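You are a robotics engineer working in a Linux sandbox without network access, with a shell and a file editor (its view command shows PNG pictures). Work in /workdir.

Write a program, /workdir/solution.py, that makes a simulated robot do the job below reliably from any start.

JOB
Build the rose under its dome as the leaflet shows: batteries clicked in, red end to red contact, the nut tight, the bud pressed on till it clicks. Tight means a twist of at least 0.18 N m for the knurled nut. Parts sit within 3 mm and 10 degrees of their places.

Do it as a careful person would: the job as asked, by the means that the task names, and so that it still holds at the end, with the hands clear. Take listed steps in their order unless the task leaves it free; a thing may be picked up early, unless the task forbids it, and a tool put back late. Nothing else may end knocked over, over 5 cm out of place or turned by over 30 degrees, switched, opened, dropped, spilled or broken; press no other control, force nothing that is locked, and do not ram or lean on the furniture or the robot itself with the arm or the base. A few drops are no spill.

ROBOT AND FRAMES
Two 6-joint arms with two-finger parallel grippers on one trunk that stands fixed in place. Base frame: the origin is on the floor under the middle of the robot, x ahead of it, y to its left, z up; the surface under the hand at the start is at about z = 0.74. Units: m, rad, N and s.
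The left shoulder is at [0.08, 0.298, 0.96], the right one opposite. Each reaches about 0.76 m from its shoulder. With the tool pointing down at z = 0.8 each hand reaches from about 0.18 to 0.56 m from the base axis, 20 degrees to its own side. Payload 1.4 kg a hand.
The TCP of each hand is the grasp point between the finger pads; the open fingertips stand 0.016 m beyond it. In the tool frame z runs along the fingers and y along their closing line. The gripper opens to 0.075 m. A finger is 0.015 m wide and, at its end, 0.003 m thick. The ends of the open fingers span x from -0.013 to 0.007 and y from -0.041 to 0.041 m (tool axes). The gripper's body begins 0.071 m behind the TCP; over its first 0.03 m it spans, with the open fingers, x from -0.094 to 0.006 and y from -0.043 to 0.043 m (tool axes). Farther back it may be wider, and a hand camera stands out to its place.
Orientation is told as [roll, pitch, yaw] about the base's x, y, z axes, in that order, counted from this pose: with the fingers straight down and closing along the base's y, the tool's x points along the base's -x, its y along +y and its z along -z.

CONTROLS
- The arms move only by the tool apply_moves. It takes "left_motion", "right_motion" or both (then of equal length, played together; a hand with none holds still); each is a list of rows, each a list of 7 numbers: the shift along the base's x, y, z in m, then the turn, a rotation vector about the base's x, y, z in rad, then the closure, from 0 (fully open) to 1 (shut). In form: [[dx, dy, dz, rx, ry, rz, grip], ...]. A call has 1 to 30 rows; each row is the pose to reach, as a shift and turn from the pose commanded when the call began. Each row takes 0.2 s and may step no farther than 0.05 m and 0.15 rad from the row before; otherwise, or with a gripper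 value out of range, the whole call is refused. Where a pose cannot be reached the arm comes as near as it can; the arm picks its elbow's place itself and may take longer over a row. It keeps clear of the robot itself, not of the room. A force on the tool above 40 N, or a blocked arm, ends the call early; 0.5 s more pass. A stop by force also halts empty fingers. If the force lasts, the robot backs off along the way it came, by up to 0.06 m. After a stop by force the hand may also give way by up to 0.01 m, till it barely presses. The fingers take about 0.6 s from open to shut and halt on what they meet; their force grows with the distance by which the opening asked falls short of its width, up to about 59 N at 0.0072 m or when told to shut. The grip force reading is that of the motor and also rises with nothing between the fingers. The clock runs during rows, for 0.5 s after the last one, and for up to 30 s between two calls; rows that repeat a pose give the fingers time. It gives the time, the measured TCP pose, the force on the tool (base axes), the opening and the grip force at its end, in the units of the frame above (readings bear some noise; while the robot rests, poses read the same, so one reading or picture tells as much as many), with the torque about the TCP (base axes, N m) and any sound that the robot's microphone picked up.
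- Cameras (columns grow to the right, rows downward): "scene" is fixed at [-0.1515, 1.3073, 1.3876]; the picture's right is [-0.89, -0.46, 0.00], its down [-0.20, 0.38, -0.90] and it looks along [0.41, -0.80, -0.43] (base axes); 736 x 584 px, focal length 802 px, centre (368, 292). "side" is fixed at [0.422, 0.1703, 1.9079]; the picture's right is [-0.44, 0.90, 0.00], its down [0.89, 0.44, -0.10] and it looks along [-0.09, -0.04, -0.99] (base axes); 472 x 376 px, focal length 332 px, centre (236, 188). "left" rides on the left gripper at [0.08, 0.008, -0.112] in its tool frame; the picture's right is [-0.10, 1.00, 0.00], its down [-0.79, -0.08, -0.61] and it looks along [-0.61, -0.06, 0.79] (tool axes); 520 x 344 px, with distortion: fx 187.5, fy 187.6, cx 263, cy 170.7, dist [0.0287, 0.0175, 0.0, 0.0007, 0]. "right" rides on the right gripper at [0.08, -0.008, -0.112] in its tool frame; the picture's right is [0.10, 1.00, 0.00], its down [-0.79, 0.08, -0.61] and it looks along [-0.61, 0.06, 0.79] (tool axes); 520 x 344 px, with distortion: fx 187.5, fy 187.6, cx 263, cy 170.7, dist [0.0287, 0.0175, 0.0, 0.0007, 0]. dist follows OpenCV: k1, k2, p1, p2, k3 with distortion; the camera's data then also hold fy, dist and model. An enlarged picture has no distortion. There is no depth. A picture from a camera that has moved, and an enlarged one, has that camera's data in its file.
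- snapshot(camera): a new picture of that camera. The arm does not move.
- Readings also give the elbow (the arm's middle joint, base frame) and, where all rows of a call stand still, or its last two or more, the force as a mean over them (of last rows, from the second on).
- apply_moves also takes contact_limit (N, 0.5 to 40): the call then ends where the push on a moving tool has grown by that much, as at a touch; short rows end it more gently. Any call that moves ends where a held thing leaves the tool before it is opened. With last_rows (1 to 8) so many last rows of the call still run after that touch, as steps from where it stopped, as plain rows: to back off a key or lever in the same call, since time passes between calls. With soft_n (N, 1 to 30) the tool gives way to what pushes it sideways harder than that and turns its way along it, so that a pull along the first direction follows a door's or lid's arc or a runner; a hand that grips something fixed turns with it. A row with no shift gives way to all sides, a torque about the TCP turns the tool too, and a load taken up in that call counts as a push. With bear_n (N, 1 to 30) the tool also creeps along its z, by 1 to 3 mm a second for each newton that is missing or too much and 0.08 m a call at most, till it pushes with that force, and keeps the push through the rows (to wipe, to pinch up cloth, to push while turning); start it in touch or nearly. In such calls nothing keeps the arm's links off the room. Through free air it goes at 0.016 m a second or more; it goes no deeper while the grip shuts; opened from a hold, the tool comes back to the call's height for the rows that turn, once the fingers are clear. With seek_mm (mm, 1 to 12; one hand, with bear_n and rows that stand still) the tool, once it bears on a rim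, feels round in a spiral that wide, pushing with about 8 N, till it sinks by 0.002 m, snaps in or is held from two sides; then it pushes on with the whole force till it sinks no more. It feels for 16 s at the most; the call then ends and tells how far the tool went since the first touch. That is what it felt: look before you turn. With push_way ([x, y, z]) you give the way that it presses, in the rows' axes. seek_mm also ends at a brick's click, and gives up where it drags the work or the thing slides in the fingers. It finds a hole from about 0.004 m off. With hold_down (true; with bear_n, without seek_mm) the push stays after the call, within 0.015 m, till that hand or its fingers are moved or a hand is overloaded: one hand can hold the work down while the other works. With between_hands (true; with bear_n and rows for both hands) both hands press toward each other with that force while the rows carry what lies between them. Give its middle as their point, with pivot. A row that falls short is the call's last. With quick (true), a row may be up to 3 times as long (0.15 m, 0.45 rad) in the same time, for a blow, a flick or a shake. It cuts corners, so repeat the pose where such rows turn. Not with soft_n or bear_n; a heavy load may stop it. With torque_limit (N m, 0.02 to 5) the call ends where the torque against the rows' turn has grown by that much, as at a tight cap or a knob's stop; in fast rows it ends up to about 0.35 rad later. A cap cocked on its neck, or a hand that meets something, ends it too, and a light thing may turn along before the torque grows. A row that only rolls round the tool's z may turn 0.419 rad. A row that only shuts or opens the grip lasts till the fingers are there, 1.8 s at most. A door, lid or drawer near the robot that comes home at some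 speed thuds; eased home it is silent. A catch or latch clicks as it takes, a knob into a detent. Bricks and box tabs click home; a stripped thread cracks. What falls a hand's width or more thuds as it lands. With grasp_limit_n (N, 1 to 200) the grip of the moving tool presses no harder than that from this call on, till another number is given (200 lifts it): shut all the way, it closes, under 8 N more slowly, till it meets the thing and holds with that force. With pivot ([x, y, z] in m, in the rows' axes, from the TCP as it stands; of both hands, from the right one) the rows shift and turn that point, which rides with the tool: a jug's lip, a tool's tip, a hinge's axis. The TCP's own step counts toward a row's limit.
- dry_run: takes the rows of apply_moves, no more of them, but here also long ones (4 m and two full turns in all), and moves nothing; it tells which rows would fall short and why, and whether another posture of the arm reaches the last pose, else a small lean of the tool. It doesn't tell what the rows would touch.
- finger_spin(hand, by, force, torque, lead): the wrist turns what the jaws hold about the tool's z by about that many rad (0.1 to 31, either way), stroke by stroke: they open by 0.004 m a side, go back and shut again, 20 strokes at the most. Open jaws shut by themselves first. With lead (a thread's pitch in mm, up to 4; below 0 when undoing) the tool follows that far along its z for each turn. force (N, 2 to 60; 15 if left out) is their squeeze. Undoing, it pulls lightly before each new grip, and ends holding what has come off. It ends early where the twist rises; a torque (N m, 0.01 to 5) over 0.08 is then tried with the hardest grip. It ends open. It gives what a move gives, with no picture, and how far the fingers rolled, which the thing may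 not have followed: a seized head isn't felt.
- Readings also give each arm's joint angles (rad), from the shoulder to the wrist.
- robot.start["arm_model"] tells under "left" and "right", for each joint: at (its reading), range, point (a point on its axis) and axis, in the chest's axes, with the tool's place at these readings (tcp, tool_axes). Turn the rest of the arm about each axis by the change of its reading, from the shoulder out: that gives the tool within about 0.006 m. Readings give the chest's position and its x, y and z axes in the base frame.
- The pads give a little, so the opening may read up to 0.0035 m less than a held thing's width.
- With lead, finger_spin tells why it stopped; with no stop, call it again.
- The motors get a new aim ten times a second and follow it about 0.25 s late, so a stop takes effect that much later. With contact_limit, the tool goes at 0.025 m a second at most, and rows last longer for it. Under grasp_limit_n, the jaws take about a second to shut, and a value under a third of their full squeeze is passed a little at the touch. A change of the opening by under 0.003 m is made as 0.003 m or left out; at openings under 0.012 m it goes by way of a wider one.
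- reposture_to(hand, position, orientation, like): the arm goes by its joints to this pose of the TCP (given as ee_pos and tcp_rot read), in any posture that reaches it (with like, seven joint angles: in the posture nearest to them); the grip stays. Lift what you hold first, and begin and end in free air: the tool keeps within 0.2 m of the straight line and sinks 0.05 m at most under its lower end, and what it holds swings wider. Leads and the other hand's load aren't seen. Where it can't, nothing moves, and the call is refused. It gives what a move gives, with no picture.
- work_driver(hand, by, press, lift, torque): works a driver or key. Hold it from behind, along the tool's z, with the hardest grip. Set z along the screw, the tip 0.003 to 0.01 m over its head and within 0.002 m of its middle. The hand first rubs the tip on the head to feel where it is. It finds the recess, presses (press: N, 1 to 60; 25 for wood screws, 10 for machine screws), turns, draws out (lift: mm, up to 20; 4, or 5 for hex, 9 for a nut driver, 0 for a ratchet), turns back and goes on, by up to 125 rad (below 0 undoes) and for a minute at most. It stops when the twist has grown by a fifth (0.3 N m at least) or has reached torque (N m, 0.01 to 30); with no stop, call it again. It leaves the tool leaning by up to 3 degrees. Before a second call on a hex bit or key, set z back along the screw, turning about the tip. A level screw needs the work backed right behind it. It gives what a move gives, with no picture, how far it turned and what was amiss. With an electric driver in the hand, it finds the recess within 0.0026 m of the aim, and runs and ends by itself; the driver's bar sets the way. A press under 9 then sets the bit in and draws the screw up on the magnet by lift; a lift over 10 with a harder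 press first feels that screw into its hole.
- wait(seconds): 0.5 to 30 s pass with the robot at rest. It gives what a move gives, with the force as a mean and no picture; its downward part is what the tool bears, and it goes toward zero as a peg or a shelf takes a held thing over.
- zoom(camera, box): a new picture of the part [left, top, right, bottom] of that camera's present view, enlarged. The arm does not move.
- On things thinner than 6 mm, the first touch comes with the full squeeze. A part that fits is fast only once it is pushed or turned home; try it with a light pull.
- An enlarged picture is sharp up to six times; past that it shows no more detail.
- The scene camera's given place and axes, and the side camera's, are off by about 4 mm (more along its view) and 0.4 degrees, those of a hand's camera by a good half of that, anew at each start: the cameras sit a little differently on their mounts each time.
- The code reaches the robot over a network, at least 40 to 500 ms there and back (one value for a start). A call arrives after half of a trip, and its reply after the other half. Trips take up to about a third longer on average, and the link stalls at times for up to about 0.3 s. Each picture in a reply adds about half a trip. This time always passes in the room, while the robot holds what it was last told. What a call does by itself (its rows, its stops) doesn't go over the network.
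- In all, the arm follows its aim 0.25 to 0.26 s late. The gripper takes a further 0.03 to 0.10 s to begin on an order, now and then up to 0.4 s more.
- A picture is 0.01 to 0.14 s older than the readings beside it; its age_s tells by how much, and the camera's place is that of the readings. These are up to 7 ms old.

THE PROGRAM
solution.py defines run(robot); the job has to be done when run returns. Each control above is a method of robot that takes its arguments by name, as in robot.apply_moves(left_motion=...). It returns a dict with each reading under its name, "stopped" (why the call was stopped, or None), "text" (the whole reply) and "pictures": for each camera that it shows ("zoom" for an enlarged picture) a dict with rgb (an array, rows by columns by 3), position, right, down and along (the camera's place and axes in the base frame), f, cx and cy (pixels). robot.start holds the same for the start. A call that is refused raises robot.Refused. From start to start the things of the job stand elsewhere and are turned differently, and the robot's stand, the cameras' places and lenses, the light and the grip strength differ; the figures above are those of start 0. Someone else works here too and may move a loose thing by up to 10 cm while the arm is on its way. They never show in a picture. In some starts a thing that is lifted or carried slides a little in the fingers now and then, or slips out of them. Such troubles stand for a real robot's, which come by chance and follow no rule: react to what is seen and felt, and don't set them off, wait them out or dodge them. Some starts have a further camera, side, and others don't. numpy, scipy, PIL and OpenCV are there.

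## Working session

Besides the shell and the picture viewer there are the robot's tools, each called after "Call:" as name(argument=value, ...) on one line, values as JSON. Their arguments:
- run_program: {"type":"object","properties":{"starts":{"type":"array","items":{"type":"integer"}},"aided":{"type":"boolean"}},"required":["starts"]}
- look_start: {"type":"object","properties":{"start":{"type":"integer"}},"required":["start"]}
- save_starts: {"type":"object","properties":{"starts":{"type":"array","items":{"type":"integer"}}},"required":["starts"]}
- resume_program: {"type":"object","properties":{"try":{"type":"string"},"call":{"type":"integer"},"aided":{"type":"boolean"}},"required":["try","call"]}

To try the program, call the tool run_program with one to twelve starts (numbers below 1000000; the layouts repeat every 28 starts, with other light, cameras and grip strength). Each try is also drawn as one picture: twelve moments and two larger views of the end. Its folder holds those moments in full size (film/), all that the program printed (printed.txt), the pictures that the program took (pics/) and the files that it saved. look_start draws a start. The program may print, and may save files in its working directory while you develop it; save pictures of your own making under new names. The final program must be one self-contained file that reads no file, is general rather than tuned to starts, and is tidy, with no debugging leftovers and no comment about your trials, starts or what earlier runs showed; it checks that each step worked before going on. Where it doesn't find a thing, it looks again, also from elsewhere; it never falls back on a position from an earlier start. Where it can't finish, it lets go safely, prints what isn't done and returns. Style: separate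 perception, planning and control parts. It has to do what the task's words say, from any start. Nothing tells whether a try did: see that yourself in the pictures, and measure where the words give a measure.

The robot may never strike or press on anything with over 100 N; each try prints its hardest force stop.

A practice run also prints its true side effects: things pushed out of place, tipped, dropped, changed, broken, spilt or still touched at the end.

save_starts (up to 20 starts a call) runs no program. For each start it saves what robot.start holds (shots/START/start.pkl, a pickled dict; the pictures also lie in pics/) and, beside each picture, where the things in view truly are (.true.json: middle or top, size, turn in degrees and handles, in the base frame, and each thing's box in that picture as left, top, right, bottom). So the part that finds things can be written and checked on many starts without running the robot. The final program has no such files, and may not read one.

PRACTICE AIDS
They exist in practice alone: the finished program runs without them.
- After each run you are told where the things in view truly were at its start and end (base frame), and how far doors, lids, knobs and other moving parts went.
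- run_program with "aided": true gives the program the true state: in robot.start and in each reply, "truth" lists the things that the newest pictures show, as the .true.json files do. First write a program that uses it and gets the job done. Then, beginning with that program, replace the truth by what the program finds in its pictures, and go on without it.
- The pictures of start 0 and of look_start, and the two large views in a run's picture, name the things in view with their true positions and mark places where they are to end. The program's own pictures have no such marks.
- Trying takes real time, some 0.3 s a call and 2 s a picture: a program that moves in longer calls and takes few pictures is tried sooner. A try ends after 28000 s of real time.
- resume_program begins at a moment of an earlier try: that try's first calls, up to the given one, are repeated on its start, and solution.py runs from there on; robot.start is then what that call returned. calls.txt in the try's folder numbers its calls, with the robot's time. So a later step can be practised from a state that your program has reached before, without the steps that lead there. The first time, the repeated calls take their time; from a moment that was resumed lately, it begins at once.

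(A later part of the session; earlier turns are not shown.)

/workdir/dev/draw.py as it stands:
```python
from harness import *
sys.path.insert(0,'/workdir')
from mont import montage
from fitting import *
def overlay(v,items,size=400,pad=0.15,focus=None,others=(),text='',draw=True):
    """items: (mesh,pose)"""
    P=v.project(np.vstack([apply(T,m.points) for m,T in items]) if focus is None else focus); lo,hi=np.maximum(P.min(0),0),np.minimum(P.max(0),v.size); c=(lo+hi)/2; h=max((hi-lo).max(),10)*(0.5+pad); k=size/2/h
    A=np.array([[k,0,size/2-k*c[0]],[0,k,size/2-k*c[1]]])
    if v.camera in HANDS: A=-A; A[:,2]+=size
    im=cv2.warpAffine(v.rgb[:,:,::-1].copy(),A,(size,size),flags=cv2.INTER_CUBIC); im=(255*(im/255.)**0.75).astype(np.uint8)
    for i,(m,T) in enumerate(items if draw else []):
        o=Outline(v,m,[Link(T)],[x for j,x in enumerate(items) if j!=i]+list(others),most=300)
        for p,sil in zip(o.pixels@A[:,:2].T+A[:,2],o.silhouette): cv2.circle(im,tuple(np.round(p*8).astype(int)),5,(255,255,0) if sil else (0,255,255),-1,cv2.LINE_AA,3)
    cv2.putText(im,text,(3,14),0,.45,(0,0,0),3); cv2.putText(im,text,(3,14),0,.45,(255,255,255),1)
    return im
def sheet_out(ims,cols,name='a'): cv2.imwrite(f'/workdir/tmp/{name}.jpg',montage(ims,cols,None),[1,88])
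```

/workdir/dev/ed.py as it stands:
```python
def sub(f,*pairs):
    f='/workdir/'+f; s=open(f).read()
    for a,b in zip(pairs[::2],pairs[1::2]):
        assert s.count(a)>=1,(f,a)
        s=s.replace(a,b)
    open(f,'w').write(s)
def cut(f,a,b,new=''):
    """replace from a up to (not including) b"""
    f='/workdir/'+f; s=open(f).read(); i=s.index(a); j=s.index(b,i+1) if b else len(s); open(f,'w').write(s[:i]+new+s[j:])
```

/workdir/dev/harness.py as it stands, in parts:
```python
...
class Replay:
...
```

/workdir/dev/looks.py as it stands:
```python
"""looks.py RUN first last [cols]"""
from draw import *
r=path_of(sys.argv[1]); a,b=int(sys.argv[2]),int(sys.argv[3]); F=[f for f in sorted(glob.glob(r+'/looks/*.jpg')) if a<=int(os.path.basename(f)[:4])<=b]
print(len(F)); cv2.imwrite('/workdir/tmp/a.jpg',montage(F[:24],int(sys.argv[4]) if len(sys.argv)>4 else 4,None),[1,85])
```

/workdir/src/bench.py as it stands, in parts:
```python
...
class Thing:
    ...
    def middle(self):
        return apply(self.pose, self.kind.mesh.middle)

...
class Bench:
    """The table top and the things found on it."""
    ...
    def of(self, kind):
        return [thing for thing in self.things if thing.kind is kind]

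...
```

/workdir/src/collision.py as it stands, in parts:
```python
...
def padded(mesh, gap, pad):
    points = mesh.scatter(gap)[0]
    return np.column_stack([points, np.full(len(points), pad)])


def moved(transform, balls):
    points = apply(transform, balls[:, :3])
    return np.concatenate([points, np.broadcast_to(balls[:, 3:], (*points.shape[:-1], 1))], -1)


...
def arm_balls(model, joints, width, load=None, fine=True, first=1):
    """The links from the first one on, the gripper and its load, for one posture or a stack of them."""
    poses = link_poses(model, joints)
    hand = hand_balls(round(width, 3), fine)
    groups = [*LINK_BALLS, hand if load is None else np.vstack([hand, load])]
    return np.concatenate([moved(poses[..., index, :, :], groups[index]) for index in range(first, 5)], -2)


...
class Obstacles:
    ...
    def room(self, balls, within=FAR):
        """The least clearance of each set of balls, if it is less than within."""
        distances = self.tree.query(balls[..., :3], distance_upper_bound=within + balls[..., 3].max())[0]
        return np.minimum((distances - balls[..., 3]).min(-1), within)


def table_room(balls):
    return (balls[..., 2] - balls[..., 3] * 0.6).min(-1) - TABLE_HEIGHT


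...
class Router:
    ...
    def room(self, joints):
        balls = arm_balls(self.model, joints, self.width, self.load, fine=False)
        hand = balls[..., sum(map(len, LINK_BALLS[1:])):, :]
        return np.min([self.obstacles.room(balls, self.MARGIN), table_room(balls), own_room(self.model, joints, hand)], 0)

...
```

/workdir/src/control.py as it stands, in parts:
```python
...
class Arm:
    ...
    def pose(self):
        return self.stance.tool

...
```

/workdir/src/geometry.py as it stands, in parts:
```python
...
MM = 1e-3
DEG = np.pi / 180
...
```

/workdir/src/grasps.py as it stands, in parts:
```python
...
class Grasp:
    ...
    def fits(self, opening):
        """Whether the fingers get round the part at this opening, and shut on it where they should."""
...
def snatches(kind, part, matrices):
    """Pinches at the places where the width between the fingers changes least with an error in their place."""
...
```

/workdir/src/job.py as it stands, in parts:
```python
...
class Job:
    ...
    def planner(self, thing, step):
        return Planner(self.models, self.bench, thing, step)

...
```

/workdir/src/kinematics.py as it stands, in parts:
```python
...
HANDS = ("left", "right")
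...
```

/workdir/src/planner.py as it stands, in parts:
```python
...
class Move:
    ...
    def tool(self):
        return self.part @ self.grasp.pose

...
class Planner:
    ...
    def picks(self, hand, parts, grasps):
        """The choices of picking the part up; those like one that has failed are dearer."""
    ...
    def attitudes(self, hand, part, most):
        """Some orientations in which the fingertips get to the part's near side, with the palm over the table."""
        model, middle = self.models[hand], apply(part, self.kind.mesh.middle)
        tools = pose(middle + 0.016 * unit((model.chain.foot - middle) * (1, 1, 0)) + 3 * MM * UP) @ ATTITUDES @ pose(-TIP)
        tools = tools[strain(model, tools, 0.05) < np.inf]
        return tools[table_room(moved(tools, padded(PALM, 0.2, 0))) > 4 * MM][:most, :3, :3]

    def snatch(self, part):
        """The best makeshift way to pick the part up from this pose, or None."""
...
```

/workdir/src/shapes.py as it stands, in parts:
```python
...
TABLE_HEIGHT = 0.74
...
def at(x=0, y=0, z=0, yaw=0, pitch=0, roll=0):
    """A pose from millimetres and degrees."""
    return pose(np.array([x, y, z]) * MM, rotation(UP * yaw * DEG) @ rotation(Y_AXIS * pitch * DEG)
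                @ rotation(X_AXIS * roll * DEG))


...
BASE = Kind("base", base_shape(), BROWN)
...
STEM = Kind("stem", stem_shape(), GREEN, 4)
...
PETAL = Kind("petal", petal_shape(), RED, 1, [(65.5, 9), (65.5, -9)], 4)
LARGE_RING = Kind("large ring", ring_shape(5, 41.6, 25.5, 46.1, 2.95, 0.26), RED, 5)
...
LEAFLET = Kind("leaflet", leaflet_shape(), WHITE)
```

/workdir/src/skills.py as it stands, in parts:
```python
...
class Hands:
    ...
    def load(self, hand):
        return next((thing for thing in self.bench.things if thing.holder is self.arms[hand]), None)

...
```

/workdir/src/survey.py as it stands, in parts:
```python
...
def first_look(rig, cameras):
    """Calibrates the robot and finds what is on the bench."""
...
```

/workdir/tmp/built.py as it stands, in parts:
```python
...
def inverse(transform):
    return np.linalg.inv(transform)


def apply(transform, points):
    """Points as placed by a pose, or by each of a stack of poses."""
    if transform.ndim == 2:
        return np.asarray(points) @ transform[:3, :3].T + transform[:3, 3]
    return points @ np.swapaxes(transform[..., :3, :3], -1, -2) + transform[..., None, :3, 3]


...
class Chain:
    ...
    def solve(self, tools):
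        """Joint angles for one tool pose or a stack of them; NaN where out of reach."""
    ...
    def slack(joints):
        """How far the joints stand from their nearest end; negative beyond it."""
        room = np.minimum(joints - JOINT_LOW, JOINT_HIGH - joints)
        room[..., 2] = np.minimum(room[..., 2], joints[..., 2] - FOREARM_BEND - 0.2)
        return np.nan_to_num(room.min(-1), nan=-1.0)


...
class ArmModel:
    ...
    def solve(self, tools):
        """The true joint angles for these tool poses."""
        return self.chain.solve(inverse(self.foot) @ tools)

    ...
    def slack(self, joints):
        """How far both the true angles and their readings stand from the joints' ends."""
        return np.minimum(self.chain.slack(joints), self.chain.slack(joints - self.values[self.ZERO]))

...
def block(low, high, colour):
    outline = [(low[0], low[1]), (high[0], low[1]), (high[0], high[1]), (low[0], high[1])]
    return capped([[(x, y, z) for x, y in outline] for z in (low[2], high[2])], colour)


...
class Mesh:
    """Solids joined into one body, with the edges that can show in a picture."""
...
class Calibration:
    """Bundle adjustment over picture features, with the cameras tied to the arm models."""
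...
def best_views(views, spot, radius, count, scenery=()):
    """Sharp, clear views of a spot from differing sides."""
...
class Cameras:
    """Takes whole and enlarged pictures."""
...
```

Call:
run_program(starts=[3,4,6,18])

```text
start 3: the program ran to its end; ended at 128 s after 117 calls; force stops 0; side effects: none; picture: runs/030_start3/film.png
truly, at the start (base frame, m): dome base middle [0.598, -0.074, 0.767], turned 26.0 degrees; battery cover middle [0.438, -0.398, 0.747], turned 121.0 degrees; rose stem middle [0.538, 0.085, 0.799], turned -90.0 degrees; rose leaf middle [0.374, 0.003, 0.745], turned -7.0 degrees; rose leaf middle [0.344, 0.051, 0.745], turned -27.0 degrees; rose leaf middle [0.439, 0.207, 0.757], turned -83.0 degrees; rose calyx middle [0.449, 0.088, 0.761], turned -126.0 degrees; outer petal middle [0.625, 0.436, 0.744], turned -61.0 degrees; outer petal middle [0.491, 0.421, 0.744], turned -147.0 degrees; outer petal middle [0.661, 0.225, 0.744], turned -70.0 degrees; outer petal middle [0.717, 0.041, 0.744], turned 139.0 degrees; large petal ring middle [0.719, 0.283, 0.76], turned 57.0 degrees; small petal ring middle [0.386, 0.377, 0.757], turned -147.0 degrees; clear dome middle [0.602, -0.335, 0.831], turned 95.0 degrees; battery middle [0.327, -0.069, 0.747], turned 91.0 degrees; battery middle [0.323, -0.344, 0.747], turned -75.0 degrees
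truly, at the end (base frame, m): dome base middle [0.598, -0.074, 0.767], turned 26.0 degrees; battery cover middle [0.438, -0.398, 0.747], turned 121.0 degrees; rose stem middle [0.538, 0.085, 0.799], turned -90.0 degrees; rose leaf middle [0.374, 0.003, 0.745], turned -7.0 degrees; rose leaf middle [0.344, 0.051, 0.745], turned -27.0 degrees; rose leaf middle [0.439, 0.207, 0.757], turned -83.0 degrees; rose calyx middle [0.449, 0.088, 0.761], turned -126.0 degrees; outer petal middle [0.625, 0.436, 0.744], turned -61.0 degrees; outer petal middle [0.491, 0.421, 0.744], turned -147.0 degrees; outer petal middle [0.661, 0.225, 0.744], turned -70.0 degrees; outer petal middle [0.453, -0.124, 0.744], turned 172.0 degrees; large petal ring middle [0.719, 0.283, 0.76], turned 57.0 degrees; small petal ring middle [0.386, 0.377, 0.757], turned -147.0 degrees; clear dome middle [0.602, -0.335, 0.831], turned 95.0 degrees; battery middle [0.327, -0.069, 0.747], turned 91.0 degrees; battery middle [0.323, -0.344, 0.747], turned -75.0 degrees

start 4: the program ran to its end; ended at 113 s after 109 calls; force stops 0; side effects: none; picture: runs/030_start4/film.png
truly, at the start (base frame, m): dome base middle [0.439, -0.213, 0.767], turned -1.0 degrees; battery cover middle [0.337, -0.503, 0.747], turned 94.0 degrees; rose stem middle [0.448, -0.074, 0.799], turned -91.0 degrees; rose leaf middle [0.31, 0.22, 0.745], turned -90.0 degrees; rose leaf middle [0.37, -0.066, 0.752], turned -9.0 degrees; rose leaf middle [0.225, -0.283, 0.748], turned -32.0 degrees; rose calyx middle [0.224, -0.024, 0.75], turned 180.0 degrees; outer petal middle [0.587, 0.158, 0.744], turned 0.0 degrees; outer petal middle [0.449, 0.275, 0.744], turned -16.0 degrees; outer petal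 middle [0.719, 0.06, 0.744], turned -124.0 degrees; outer petal middle [0.26, -0.13, 0.744], turned -90.0 degrees; large petal ring middle [0.56, -0.066, 0.76], turned -10.0 degrees; small petal ring middle [0.241, 0.235, 0.757], turned -21.0 degrees; clear dome middle [0.477, -0.476, 0.831], turned -92.0 degrees; battery middle [0.469, -0.587, 0.747], turned -23.0 degrees; battery middle [0.258, -0.601, 0.747], turned 174.0 degrees
truly, at the end (base frame, m): dome base middle [0.439, -0.213, 0.767], turned -1.0 degrees; battery cover middle [0.337, -0.503, 0.747], turned 94.0 degrees; rose stem middle [0.448, -0.074, 0.799], turned -91.0 degrees; rose leaf middle [0.31, 0.22, 0.745], turned -90.0 degrees; rose leaf middle [0.37, -0.066, 0.752], turned -9.0 degrees; rose leaf middle [0.225, -0.283, 0.748], turned -32.0 degrees; rose calyx middle [0.224, -0.024, 0.75], turned 180.0 degrees; outer petal middle [0.587, 0.158, 0.744], turned 0.0 degrees; outer petal middle [0.449, 0.275, 0.744], turned -16.0 degrees; outer petal middle [0.679, 0.06, 0.744], turned -129.0 degrees; outer petal middle [0.26, -0.13, 0.744], turned -90.0 degrees; large petal ring middle [0.56, -0.066, 0.76], turned -10.0 degrees; small petal ring middle [0.241, 0.235, 0.757], turned -21.0 degrees; clear dome middle [0.477, -0.476, 0.831], turned -92.0 degrees; battery middle [0.469, -0.587, 0.747], turned -23.0 degrees; battery middle [0.258, -0.601, 0.747], turned 174.0 degrees

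start 6: the program ran to its end; ended at 154 s after 148 calls; force stops 0; side effects: none; picture: runs/030_start6/film.png
truly, at the start (base frame, m): dome base middle [0.482, -0.109, 0.767], turned -82.0 degrees; battery cover middle [0.343, -0.411, 0.747], turned -113.0 degrees; rose stem middle [0.484, 0.027, 0.799], turned -85.0 degrees; rose leaf middle [0.286, 0.209, 0.745], turned 109.0 degrees; rose leaf middle [0.356, 0.324, 0.745], turned -21.0 degrees; rose leaf middle [0.274, 0.017, 0.745], turned 73.0 degrees; rose calyx middle [0.359, 0.218, 0.761], turned 84.0 degrees; outer petal middle [0.769, 0.154, 0.744], turned -177.0 degrees; outer petal middle [0.727, 0.262, 0.744], turned -156.0 degrees; outer petal middle [0.75, 0.027, 0.744], turned 132.0 degrees; outer petal middle [0.535, -0.205, 0.744], turned -59.0 degrees; large petal ring middle [0.596, 0.051, 0.76], turned 103.0 degrees; small petal ring middle [0.569, 0.326, 0.757], turned 41.0 degrees; clear dome middle [0.497, -0.452, 0.831], turned 178.0 degrees; battery middle [0.338, -0.136, 0.747], turned 22.0 degrees; battery middle [0.511, -0.348, 0.747], turned 48.0 degrees
truly, at the end (base frame, m): dome base middle [0.482, -0.109, 0.767], turned -82.0 degrees; battery cover middle [0.343, -0.411, 0.747], turned -113.0 degrees; rose stem middle [0.484, 0.027, 0.799], turned -85.0 degrees; rose leaf middle [0.286, 0.209, 0.745], turned 109.0 degrees; rose leaf middle [0.356, 0.324, 0.745], turned -21.0 degrees; rose leaf middle [0.274, 0.017, 0.745], turned 73.0 degrees; rose calyx middle [0.359, 0.218, 0.761], turned 84.0 degrees; outer petal middle [0.439, -0.218, 0.744], turned 167.0 degrees; outer petal middle [0.452, 0.338, 0.744], turned 130.0 degrees; outer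 petal middle [0.75, 0.027, 0.744], turned 132.0 degrees; outer petal middle [0.32, -0.068, 0.744], turned -14.0 degrees; large petal ring middle [0.596, 0.051, 0.76], turned 103.0 degrees; small petal ring middle [0.569, 0.326, 0.757], turned 41.0 degrees; clear dome middle [0.497, -0.452, 0.831], turned 178.0 degrees; battery middle [0.338, -0.136, 0.747], turned 22.0 degrees; battery middle [0.511, -0.348, 0.747], turned 48.0 degrees

start 18: the program ran to its end; ended at 124 s after 124 calls; force stops 0; side effects: none; picture: runs/030_start18/film.png
truly, at the start (base frame, m): dome base middle [0.481, -0.203, 0.767], turned -168.0 degrees; battery cover middle [0.372, -0.523, 0.747], turned -168.0 degrees; rose stem middle [0.488, -0.065, 0.799], turned -90.0 degrees; rose leaf middle [0.362, -0.027, 0.757], turned -161.0 degrees; rose leaf middle [0.275, -0.064, 0.745], turned -32.0 degrees; rose leaf middle [0.393, 0.213, 0.745], turned -177.0 degrees; rose calyx middle [0.316, -0.246, 0.75], turned 90.0 degrees; outer petal middle [0.606, 0.043, 0.744], turned -150.0 degrees; outer petal middle [0.639, 0.168, 0.744], turned 97.0 degrees; outer petal middle [0.67, -0.152, 0.744], turned 170.0 degrees; outer petal middle [0.44, -0.009, 0.744], turned -69.0 degrees; large petal ring middle [0.666, 0.151, 0.76], turned -2.0 degrees; small petal ring middle [0.662, 0.04, 0.757], turned 116.0 degrees; clear dome middle [0.542, -0.492, 0.831], turned -179.0 degrees; battery middle [0.566, -0.32, 0.747], turned -173.0 degrees; battery middle [0.482, -0.399, 0.747], turned -163.0 degrees
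truly, at the end (base frame, m): dome base middle [0.481, -0.203, 0.767], turned -168.0 degrees; battery cover middle [0.372, -0.523, 0.747], turned -168.0 degrees; rose stem middle [0.488, -0.065, 0.799], turned -90.0 degrees; rose leaf middle [0.362, -0.027, 0.757], turned -161.0 degrees; rose leaf middle [0.275, -0.064, 0.745], turned -32.0 degrees; rose leaf middle [0.393, 0.213, 0.745], turned -177.0 degrees; rose calyx middle [0.316, -0.246, 0.75], turned 90.0 degrees; outer petal middle [0.613, 0.044, 0.744], turned 152.0 degrees; outer petal middle [0.623, 0.179, 0.744], turned 76.0 degrees; outer petal middle [0.67, -0.152, 0.744], turned 170.0 degrees; outer petal middle [0.44, -0.009, 0.744], turned -69.0 degrees; large petal ring middle [0.666, 0.151, 0.76], turned -2.0 degrees; small petal ring middle [0.662, 0.04, 0.757], turned 116.0 degrees; clear dome middle [0.542, -0.492, 0.831], turned -179.0 degrees; battery middle [0.566, -0.32, 0.747], turned -173.0 degrees; battery middle [0.482, -0.399, 0.747], turned -163.0 degrees
```

```bash
cd /workdir; for s in 3 4 6 18; do echo "== $s"; cut -c1-120 runs/030_start$s/notes.txt; done
```

```text
== 3
[103] PLAN right petal left 2.5 51.9 w 4.6 makeshift None
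[106] before pick petal 0.86 d[-0.7 0.3 -0.5 1deg] le/si
[107] at grasp [0.1 0.5 0. ] elbow 0.79
[108] shut 1.8 49.8
[111] hold petal 0.87 d[0.2 -1.6 -0.7 5deg] le/si
[111] handover? False
[111] stage? True
[117] before pick petal 0.86 d[1.2 -2.5 0.1 4deg] le/si
== 4
[101] PLAN right petal left 0.7 46.9 w 0.0 makeshift [-120. 0. 0.]
[104] before pick petal 0.91 d[-2.8 0.6 -1.0 1deg] le/ri
[105] on it [-0.4 -1.0 -0.5 0deg]
[106] dragged [0.1 2.8 -1.1 1deg]
[109] before pick petal 0.05 d[-0.0 -0.8 -1.9 5deg] le/sc
[109] TROUBLE the petal is not where it was
== 6
[102] TROUBLE
[102] PLAN right petal left 1.0 44.7 w 45.3 makeshift None
[105] before pick petal 0.86 d[-0.9 0.3 -2.3 0deg] le/sc
[105] PLAN right petal left 2.0 55.1 w 4.5 makeshift None
[108] before pick petal 0.86 d[0.4 -0.3 -0.5 0deg] le/sc
[109] at grasp [0.2 0. 0.3] elbow 0.84
[110] shut 3.0 34.3
[113] hold petal 0.86 d[1.0 -2.2 -1.9 11deg] le/sc
[113] handover? True
[113] stage? True
[119] before pick petal 0.87 d[-3.0 2.0 -1.6 5deg] le/si
[119] PLAN right petal left 2.3 62.6 w 2.5 makeshift None
[122] before pick petal 0.83 d[-0.5 -0.6 -2.1 1deg] le/sc
[124] at grasp [ 0.1 -0.2 0.1] elbow 0.84
[125] shut 1.5 35.6
[128] hold petal 0.85 d[1.7 4.2 3.0 11deg] le/si
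[128] handover? False
[128] stage? False
[134] before pick petal 0.82 d[-0.6 -0.7 -0.5 6deg] le/si
[134] PLAN right petal right 0.3 9.7 w 45.8 makeshift None
[137] before pick petal 0.86 d[-1.6 0.3 -0.6 0deg] ri
[138] at grasp [-1.6 -0.1 -0.3] elbow 1.13
[139] shut 44.0 17.1
[142] hold petal 0.86 d[-0.3 -0.6 -0.6 1deg] ri/sc
[142] handover? False
[142] stage? False
[148] before pick petal 0.82 d[0.2 -0.8 -0.1 6deg] ri/sc
== 18
[101] PLAN right petal left 0.2 42.8 w 0.0 makeshift [-84.9 84.9 0. ]
[104] before pick petal 0.76 d[0.4 -0.1 -2.1 2deg] le/sc
[105] on it [-0.8 -0.9 1.3 0deg]
[106] dragged [-0.5 -0.1 -1.1 1deg]
[109] before pick petal 0.03 d[0.8 0.9 0.1 2deg] le/sc
[109] TROUBLE the petal is not where it was
[109] PLAN right petal left 0.1 29.4 w 0.0 makeshift [15.3 37. 0. ]
[112] before pick petal 0.89 d[-0.0 1.2 -1.8 1deg] le/sc
[113] on it [1.3 -1.1 1.2 0deg]
[114] dragged [1.3 -2.3 3.7 0deg]
[117] before pick petal 0.88 d[-1.6 -5.7 -0.4 8deg] le/sc
[117] PLAN right petal left 1.5 37.4 w 4.3 makeshift None
[120] before pick petal 0.88 d[-0.6 -1.7 0.7 0deg] le/sc
[121] at grasp [ 0.9 -0.3 1.7] elbow 0.78
[122] shut 0.0 32.4
[124] TROUBLE the fingers missed the petal
```

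```bash
cd /workdir/dev; export OMP_NUM_THREADS=1; cat > t.py <<'E'
from why import *
J,_=pickle.load(open('/workdir/tmp/lay/J025_start6.pkl','rb')); step=STEPS[9]
t=min(J.bench.of(PETAL),key=lambda t:np.linalg.norm(t.middle[:2]-(.75,.027))); pl=J.planner(t,step); print(t.middle)
for h in HANDS:
    A=pl.attitudes(h,t.pose,700); print(h,len(A),np.percentile(np.arccos(-A[:,2,2])/DEG,[0,50,100]) if len(A) else '')
    if len(A):
        G=snatches(PETAL,t.pose,A); print(len(G))
        if G:
            P=pl.picks(h,t.pose[None],G); T=t.pose@np.array([g.pose for g in G]); print('reach',(P.least<np.inf).sum(),'slack',np.sort(J.models[h].slack(J.models[h].solve(T)))[::-1][:20].round(2),[round(g.width*1e3) for g in G][:30])
            for i in np.flatnonzero(P.least<np.inf)[:10]:
                b=arm_balls(J.models[h],J.models[h].solve(T[i]),G[i].openings[-1]); print(table_room(b),pl.obstacles[h].room(b),G[i].fits(G[i].openings[-1]))
E
python3 t.py; python3 looks.py 030_start6 119 128 4
```

```text
[0.7464 0.0281 0.7446]
left 700 [48.7795 66.8308 78.3327]
502
reach 68 slack [0.54 0.54 0.53 0.52 0.51 0.51 0.51 0.5  0.5  0.49 0.48 0.48 0.48 0.48 0.47 0.47 0.47 0.47 0.47 0.47] [10, 10, 6, 9, 9, 6, 3, 2, 3, 6, 46, 6, 45, 40, 3, 4, 2, 2, 3, 3, 6, 3, 3, 2, 3, 45, 45, 5, 5, 5]
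-0.0014601877417830256 -0.007509447811743215 True
0.001769908757701777 -0.007727335663250534 True
0.001825781352604472 -0.00714525813990993 True
0.0015224317114003183 -0.007401095897629142 True
-0.014103561166577072 -0.01471553218588663 True
0.0013475631633125262 -0.005808367764137392 True
0.0025097354244755232 -0.0061721281461073405 True
0.001651558481206683 -0.008293042323980591 True
-0.0038353095598688824 -0.01515249412817001 True
-0.004526807141925437 -0.007484326758711131 True
right 638 [53.506  68.3005 78.4417]
514
reach 240 slack [0.46 0.45 0.44 0.43 0.43 0.43 0.43 0.43 0.43 0.43 0.42 0.42 0.42 0.42 0.42 0.42 0.42 0.42 0.42 0.41] [8, 58, 3, 2, 2, 8, 9, 4, 3, 6, 5, 2, 2, 6, 13, 3, 12, 3, 2, 3, 2, 5, 2, 2, 2, 2, 8, 4, 3, 2]
-0.015770777507845612 -0.007476854974635165 True
-0.015201358299026468 -0.006437737975628313 True
-0.0028330986223502608 -0.002422334776926576 True
-0.006333070412598452 -0.006437987651783805 True
-0.004716962785462631 -0.004275241924065924 True
0.0019075858456777395 -0.005636513284077958 True
0.0017345728807289795 -0.007067538008939174 True
-0.006372513773892141 -0.006286045166190518 True
0.00152622509992284 -0.0074920337332678635 True
0.0015493398426625893 -0.0072329052693003056 True
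6
```

View /workdir/tmp/a.jpg

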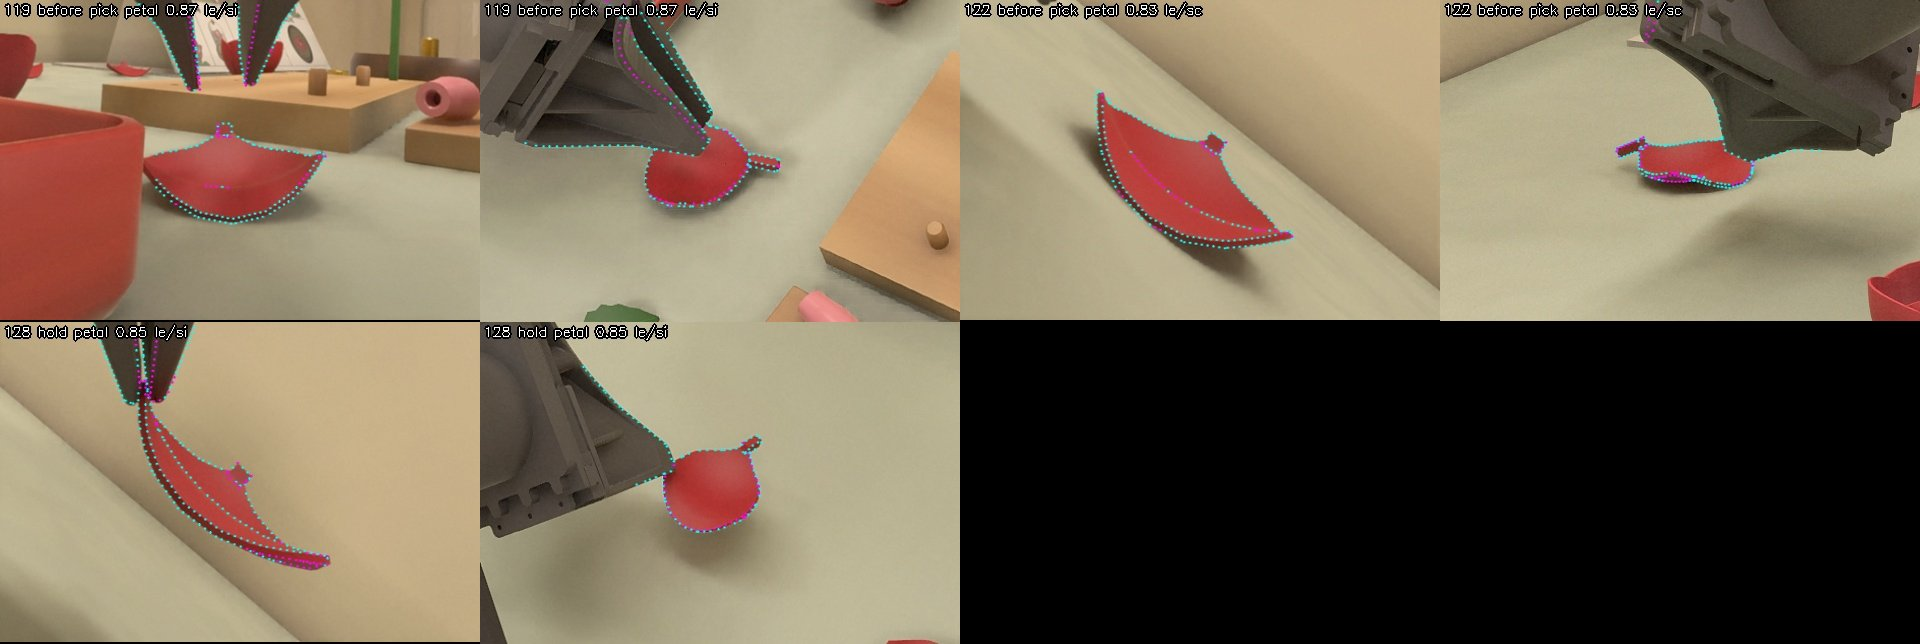

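```bash
cd /workdir; export OMP_NUM_THREADS=1; python3 - <<'E'
import sys; sys.path.insert(0,'/workdir/dev')
from ed import *
sub('src/planner.py',"return tools[table_room(moved(tools, padded(PALM, 0.2, 0))) > 4 * MM][:most, :3, :3]","return tools[apply(tools, PALM.points)[..., 2].min(-1) > TABLE_HEIGHT + 2 * MM][:most, :3, :3]")
E
cd dev; cat > t.py <<'E'
from why import *
J,_=pickle.load(open('/workdir/tmp/lay/J025_start6.pkl','rb')); step=STEPS[9]
t=min(J.bench.of(PETAL),key=lambda t:np.linalg.norm(t.middle[:2]-(.75,.027))); pl=J.planner(t,step); print([len(pl.attitudes(h,t.pose,700)) for h in HANDS],pl.snatch(t.pose))
for K in ([LEAFLET],[LARGE_RING],[LEAFLET,LARGE_RING],[BASE],[STEM]):
    keep=J.bench.things; J.bench.things=[x for x in keep if x.kind not in K or x.kind is BASE]; m=J.planner(t,step).snatch(t.pose); J.bench.things=keep
    print([k.name for k in K],m and (m.hand,m.cost,np.arccos(-m.tool[2,2])/DEG,m.tool[:3,:3].round(2)))
L=J.bench.of(LEAFLET)[0]; print(apply(inverse(L.pose),t.middle))
E
python3 t.py; cat ../src/survey.py | sed -n 12,70p
```

```text
[263, 76] None
['leaflet'] ('right', np.float64(2.5244285101613233), np.float64(58.090437184177816), array([[-0.16,  0.52,  0.84],
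       [ 0.99,  0.12,  0.11],
       [-0.04,  0.85, -0.53]]))
['large ring'] None
['leaflet', 'large ring'] ('right', np.float64(1.7003294118984353), np.float64(58.97302496802584), array([[ 0.65, -0.39,  0.65],
       [-0.76, -0.33,  0.56],
       [-0.  , -0.86, -0.52]]))
['base'] None
['stem'] None
[0.0435 0.2391 0.0046]
    [-0.18, -0.01, 1.93, 1.37, 0.99, 0.40], [-0.39, 0.69, 0.65, 1.40, 1.09, 1.48], [0.93, -0.93, 2.29, 1.19, 2.24, 1.56],
    [0.66, -0.30, 2.07, 0.85, 1.58, 0.56], [-0.46, -0.10, 1.88, 1.20, 1.01, -1.23], [-1.34, -0.21, 2.05, 0.71, 0.76, -1.86],
    [-1.09, 0.17, 1.64, 1.04, 0.91, -1.77], [-0.40, 0.80, 0.66, 1.37, 1.18, -1.84], [0.07, 0.44, 1.45, 0.91, 2.19, -1.94],
    [0.50, 0.10, 0.95, 1.39, 1.32, -1.02], [0.09, 0.44, 1.25, 1.29, 0.99, -1.61], [0.13, 0.15, 1.79, 0.50, 1.07, -0.57]])
BENCH = np.stack(np.meshgrid(np.arange(0.18, 0.81, 0.03), np.arange(-0.66, 0.76, 0.03), [TABLE_HEIGHT + 0.01]), -1).reshape(-1, 3)


def survey(rig, cameras):
    """Gives the pictures for the calibration, all pictures of the bench, and those of each hand's own fingers."""
    whole, enlarged, fingers = [], [], {}
    for arm in rig.arms.values():
        arm.closure = 0.8
    for index, posture in enumerate(SURVEY_POSTURES):
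        rig.follow({hand: [posture] for hand in HANDS})
        for hand in HANDS:
            rig.regain(hand)
            whole.append(cameras.take(hand))
            enlarged += cameras.beyond_fingers(hand)
            if index == 0:
                fingers[hand] = [whole[-1], cameras.enlarge(hand, apply(rig.arms[hand].pose, [[0, 0, 0.03], [0, 0, -0.065]]))]
    rig.follow({hand: [PARKED] for hand in HANDS})
    for camera in cameras.fixed:
        whole += [cameras.take(camera)] + cameras.tiles(camera, BENCH, 2.6)
    return whole, whole + enlarged, fingers


def calibrate(cameras, whole, views, fingers):
    """Finds the arms' errors and the cameras' places; gives how many features each hand's pictures shared."""
    calibration = cameras.calibration
    cameras.balance([view for view in views if view.camera not in HANDS or view not in whole])
    for view in whole + sum(fingers.values(), []):
        view.palette = cameras.palettes[view.camera]
    for hand in HANDS:
        calibration.seat_camera(hand, fingers[hand])
    calibration.place(whole)
    for view in whole:
        calibration.add(view)
    return calibration.solve()


def first_look(rig, cameras):
    """Calibrates the robot and finds what is on the bench."""
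    whole, views, fingers = survey(rig, cameras)
    calibration, bench = cameras.calibration, Bench()
    calibrate(cameras, whole, views, fingers)
    calibration.pin(views)
    chart = Chart(views, BENCH_LOW, BENCH_HIGH)
    bench.find_table(chart)
    calibration.level(bench.find_flat_things(chart))
    calibration.pin(views)
    chart = Chart(views, BENCH_LOW, BENCH_HIGH)
    bench.find_leaflet(calibration.points, views)
    bench.find_tall_things(chart)
    bench.find_small_parts(chart)
    for thing in bench.of(BASE) + bench.of(CALYX):
        thing.pose = spun_to_marks(thing.kind, thing.pose, best_views(views, thing.middle, thing.kind.mesh.radius, 8))
    calibration.views = calibration.features = calibration.links = []
    return bench
```

```bash
cd /workdir/dev; export OMP_NUM_THREADS=1; cat > t.py <<'E'
from why import *
import survey as S
ims=[]
for run in sys.argv[1:]:
    R=Replay(run); cal=Calibration(); rig=Rig(R,cal.arms); cams=Cameras(rig,cal); keep={}
    orig=Bench.find_leaflet
    class Stop(Exception): pass
    def fl(s,f,v): orig(s,f,v); keep.update(b=s,v=v); raise Stop
    Bench.find_leaflet=fl
    try: first_look(rig,cams)
    except Stop: pass
    Bench.find_leaflet=orig
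    b,views=keep['b'],keep['v']; L=b.of(LEAFLET)[0]
    card=Mesh(block((0,-210,0),(3,210,297),WHITE).at(at(z=2,pitch=30)))
    for side in (1,-1):
        c=apply(L.pose,np.array([.01,.21*side,.02])); V=best_views(views,c,.03,1,[])
        for v in V: ims.append(overlay(v,[(card,L.pose)],300,focus=box(c,.05),text=run[4:]+' '+v.camera))
pickle.dump(ims,open(f'/workdir/tmp/ims{sys.argv[1]}.pkl','wb'))
E
python3 t.py 025_start6 012_start3 026_start9 & python3 t.py 012_start7 027_start18 011_start1; wait; python3 - <<'E'
from draw import *
sheet_out(sum([pickle.load(open(f'/workdir/tmp/ims{r}.pkl','rb')) for r in ('025_start6','012_start7')],[]),6)
E
```

```text
(no output)
```

View /workdir/tmp/a.jpg

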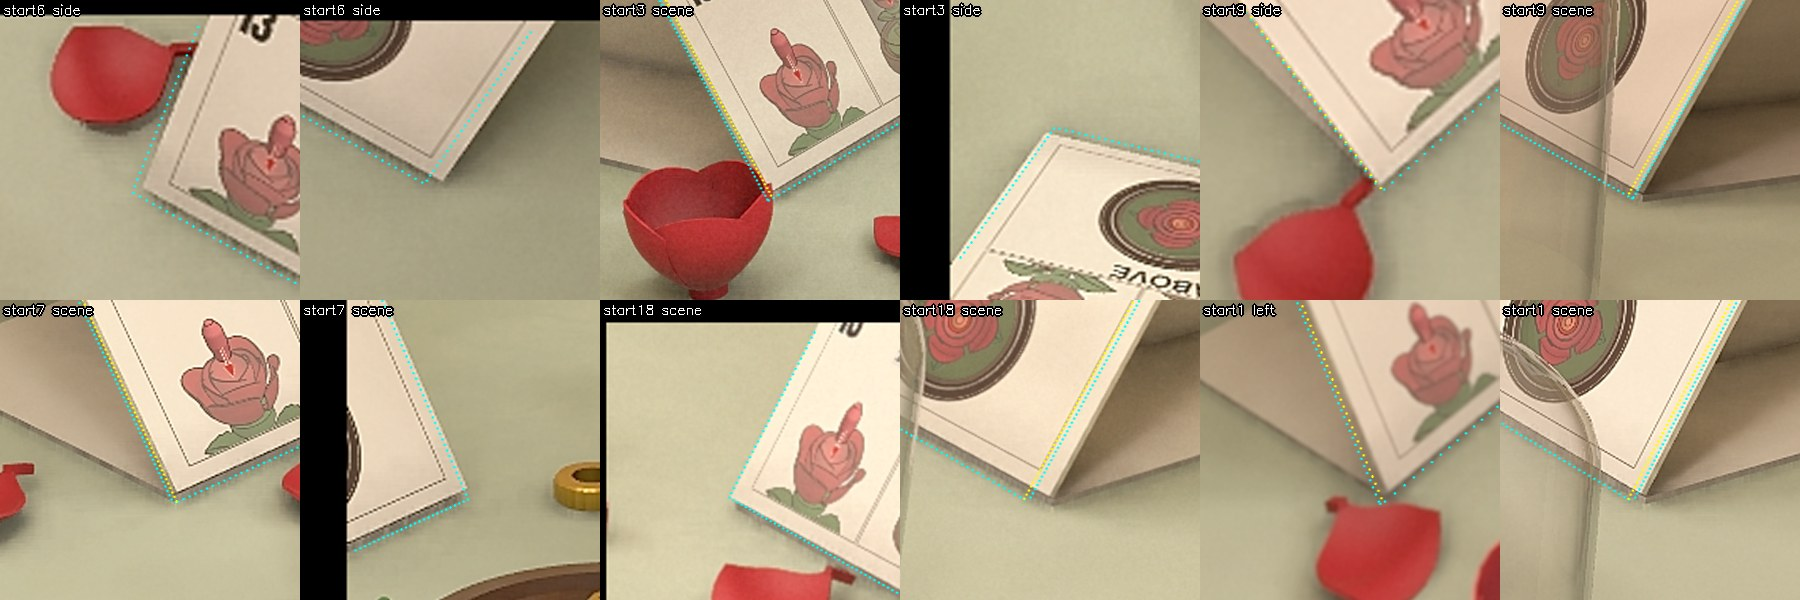

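```bash
cd /workdir && ls src dev && wc -l src/*.py && grep -n "def leaflet_shape" -A25 src/*.py
```

```text
dev:
__pycache__
basic.py
build.py
calib_log.py
colors.py
d_survey.py
devjob.py
draw.py
ed.py
fake.py
fitflex.py
harness.py
lags.py
layouts.py
look.py
looks.py
m_arm.py
m_base.py
m_boards.py
m_bud.py
m_calyx.py
m_dome.py
m_grip.py
m_grip2.py
m_grip3.py
m_label.py
m_lay.py
m_leaf.py
m_leaflet.py
m_ortho.py
m_petal.py
m_petal2.py
m_rest.py
m_ring.py
m_stand.py
mfit.py
pba.py
runs.txt
s_battery.py
s_first.py
s_rest.py
sfm.py
show.py
sweep.sh
t.py
t_cal.py
t_det.py
t_fric.py
t_kin.py
t_off.py
t_plan.py
t_stick.py
t_stiff.py
t_trim.py
t_x.py
why.py

src:
__pycache__
armmodel.py
bench.py
calibration.py
cameras.py
collision.py
colours.py
control.py
fitter.py
fitting.py
geometry.py
grasps.py
job.py
kinematics.py
leaflet.py
meshes.py
planner.py
robotshape.py
scout.py
screwing.py
shapes.py
sight.py
skills.py
spotting.py
survey.py
views.py
    84 src/armmodel.py
   205 src/bench.py
   220 src/calibration.py
    74 src/cameras.py
   152 src/collision.py
    54 src/colours.py
   236 src/control.py
   215 src/fitter.py
   179 src/fitting.py
   106 src/geometry.py
   202 src/grasps.py
   245 src/job.py
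   100 src/kinematics.py
    56 src/leaflet.py
   104 src/meshes.py
   429 src/planner.py
    51 src/robotshape.py
   116 src/scout.py
   126 src/screwing.py
   164 src/shapes.py
   151 src/sight.py
   245 src/skills.py
   245 src/spotting.py
    69 src/survey.py
   126 src/views.py
  3954 total
src/shapes.py:122:def leaflet_shape():
src/shapes.py-123-    """The stand with a margin round it; the sheet's lower edge lies along y and leans back toward +x."""
src/shapes.py-124-    section = [(-6, 0), (-6, 4), (150, 275), (175, 275), (200, 0)]
src/shapes.py-125-    return Mesh(capped([[(x, y, z) for x, z in section] for y in (-235, 235)], WHITE))
src/shapes.py-126-
src/shapes.py-127-
src/shapes.py-128-class Kind:
src/shapes.py-129-    """A sort of thing: its shape, its main colour, its symmetry about z (0 for round) and how it tends to lie."""
src/shapes.py-130-
src/shapes.py-131-    def __init__(self, name, mesh, colour, symmetry=1, rests=((0, 0),), count=1):
src/shapes.py-132-        self.name, self.mesh, self.colour, self.symmetry, self.count = name, mesh, colour, symmetry, count
src/shapes.py-133-        self.rests = [at(pitch=pitch) @ at(yaw=spin) for pitch, spin in rests]
src/shapes.py-134-        for rest in self.rests:
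src/shapes.py-135-            rest[2, 3] = -apply(rest, mesh.points)[:, 2].min()
src/shapes.py-136-        self.footprint = max(np.linalg.norm(((mesh.points - mesh.middle) @ rest[:2, :3].T), axis=1).max() for rest in self.rests)
src/shapes.py-137-        count = symmetry if 0 < symmetry < 5 and symmetry != 3 else 24
src/shapes.py-138-        self.turns = np.array([at(yaw=360 * k / count) for k in range(count)])
src/shapes.py-139-
src/shapes.py-140-    def unrest(self, transform):
src/shapes.py-141-        """The angle by which a pose leans from the nearest way in which this kind tends to lie."""
src/shapes.py-142-        if self.symmetry == 1:
src/shapes.py-143-            return min(np.arccos(np.clip(rest[2, :3] @ transform[2, :3], -1, 1)) for rest in self.rests)
src/shapes.py-144-        return min(abs(np.arccos(rest[2, 2]) - np.arccos(np.clip(transform[2, 2], -1, 1))) for rest in self.rests)
src/shapes.py-145-
src/shapes.py-146-
src/shapes.py-147-BASE = Kind("base", base_shape(), BROWN)
```

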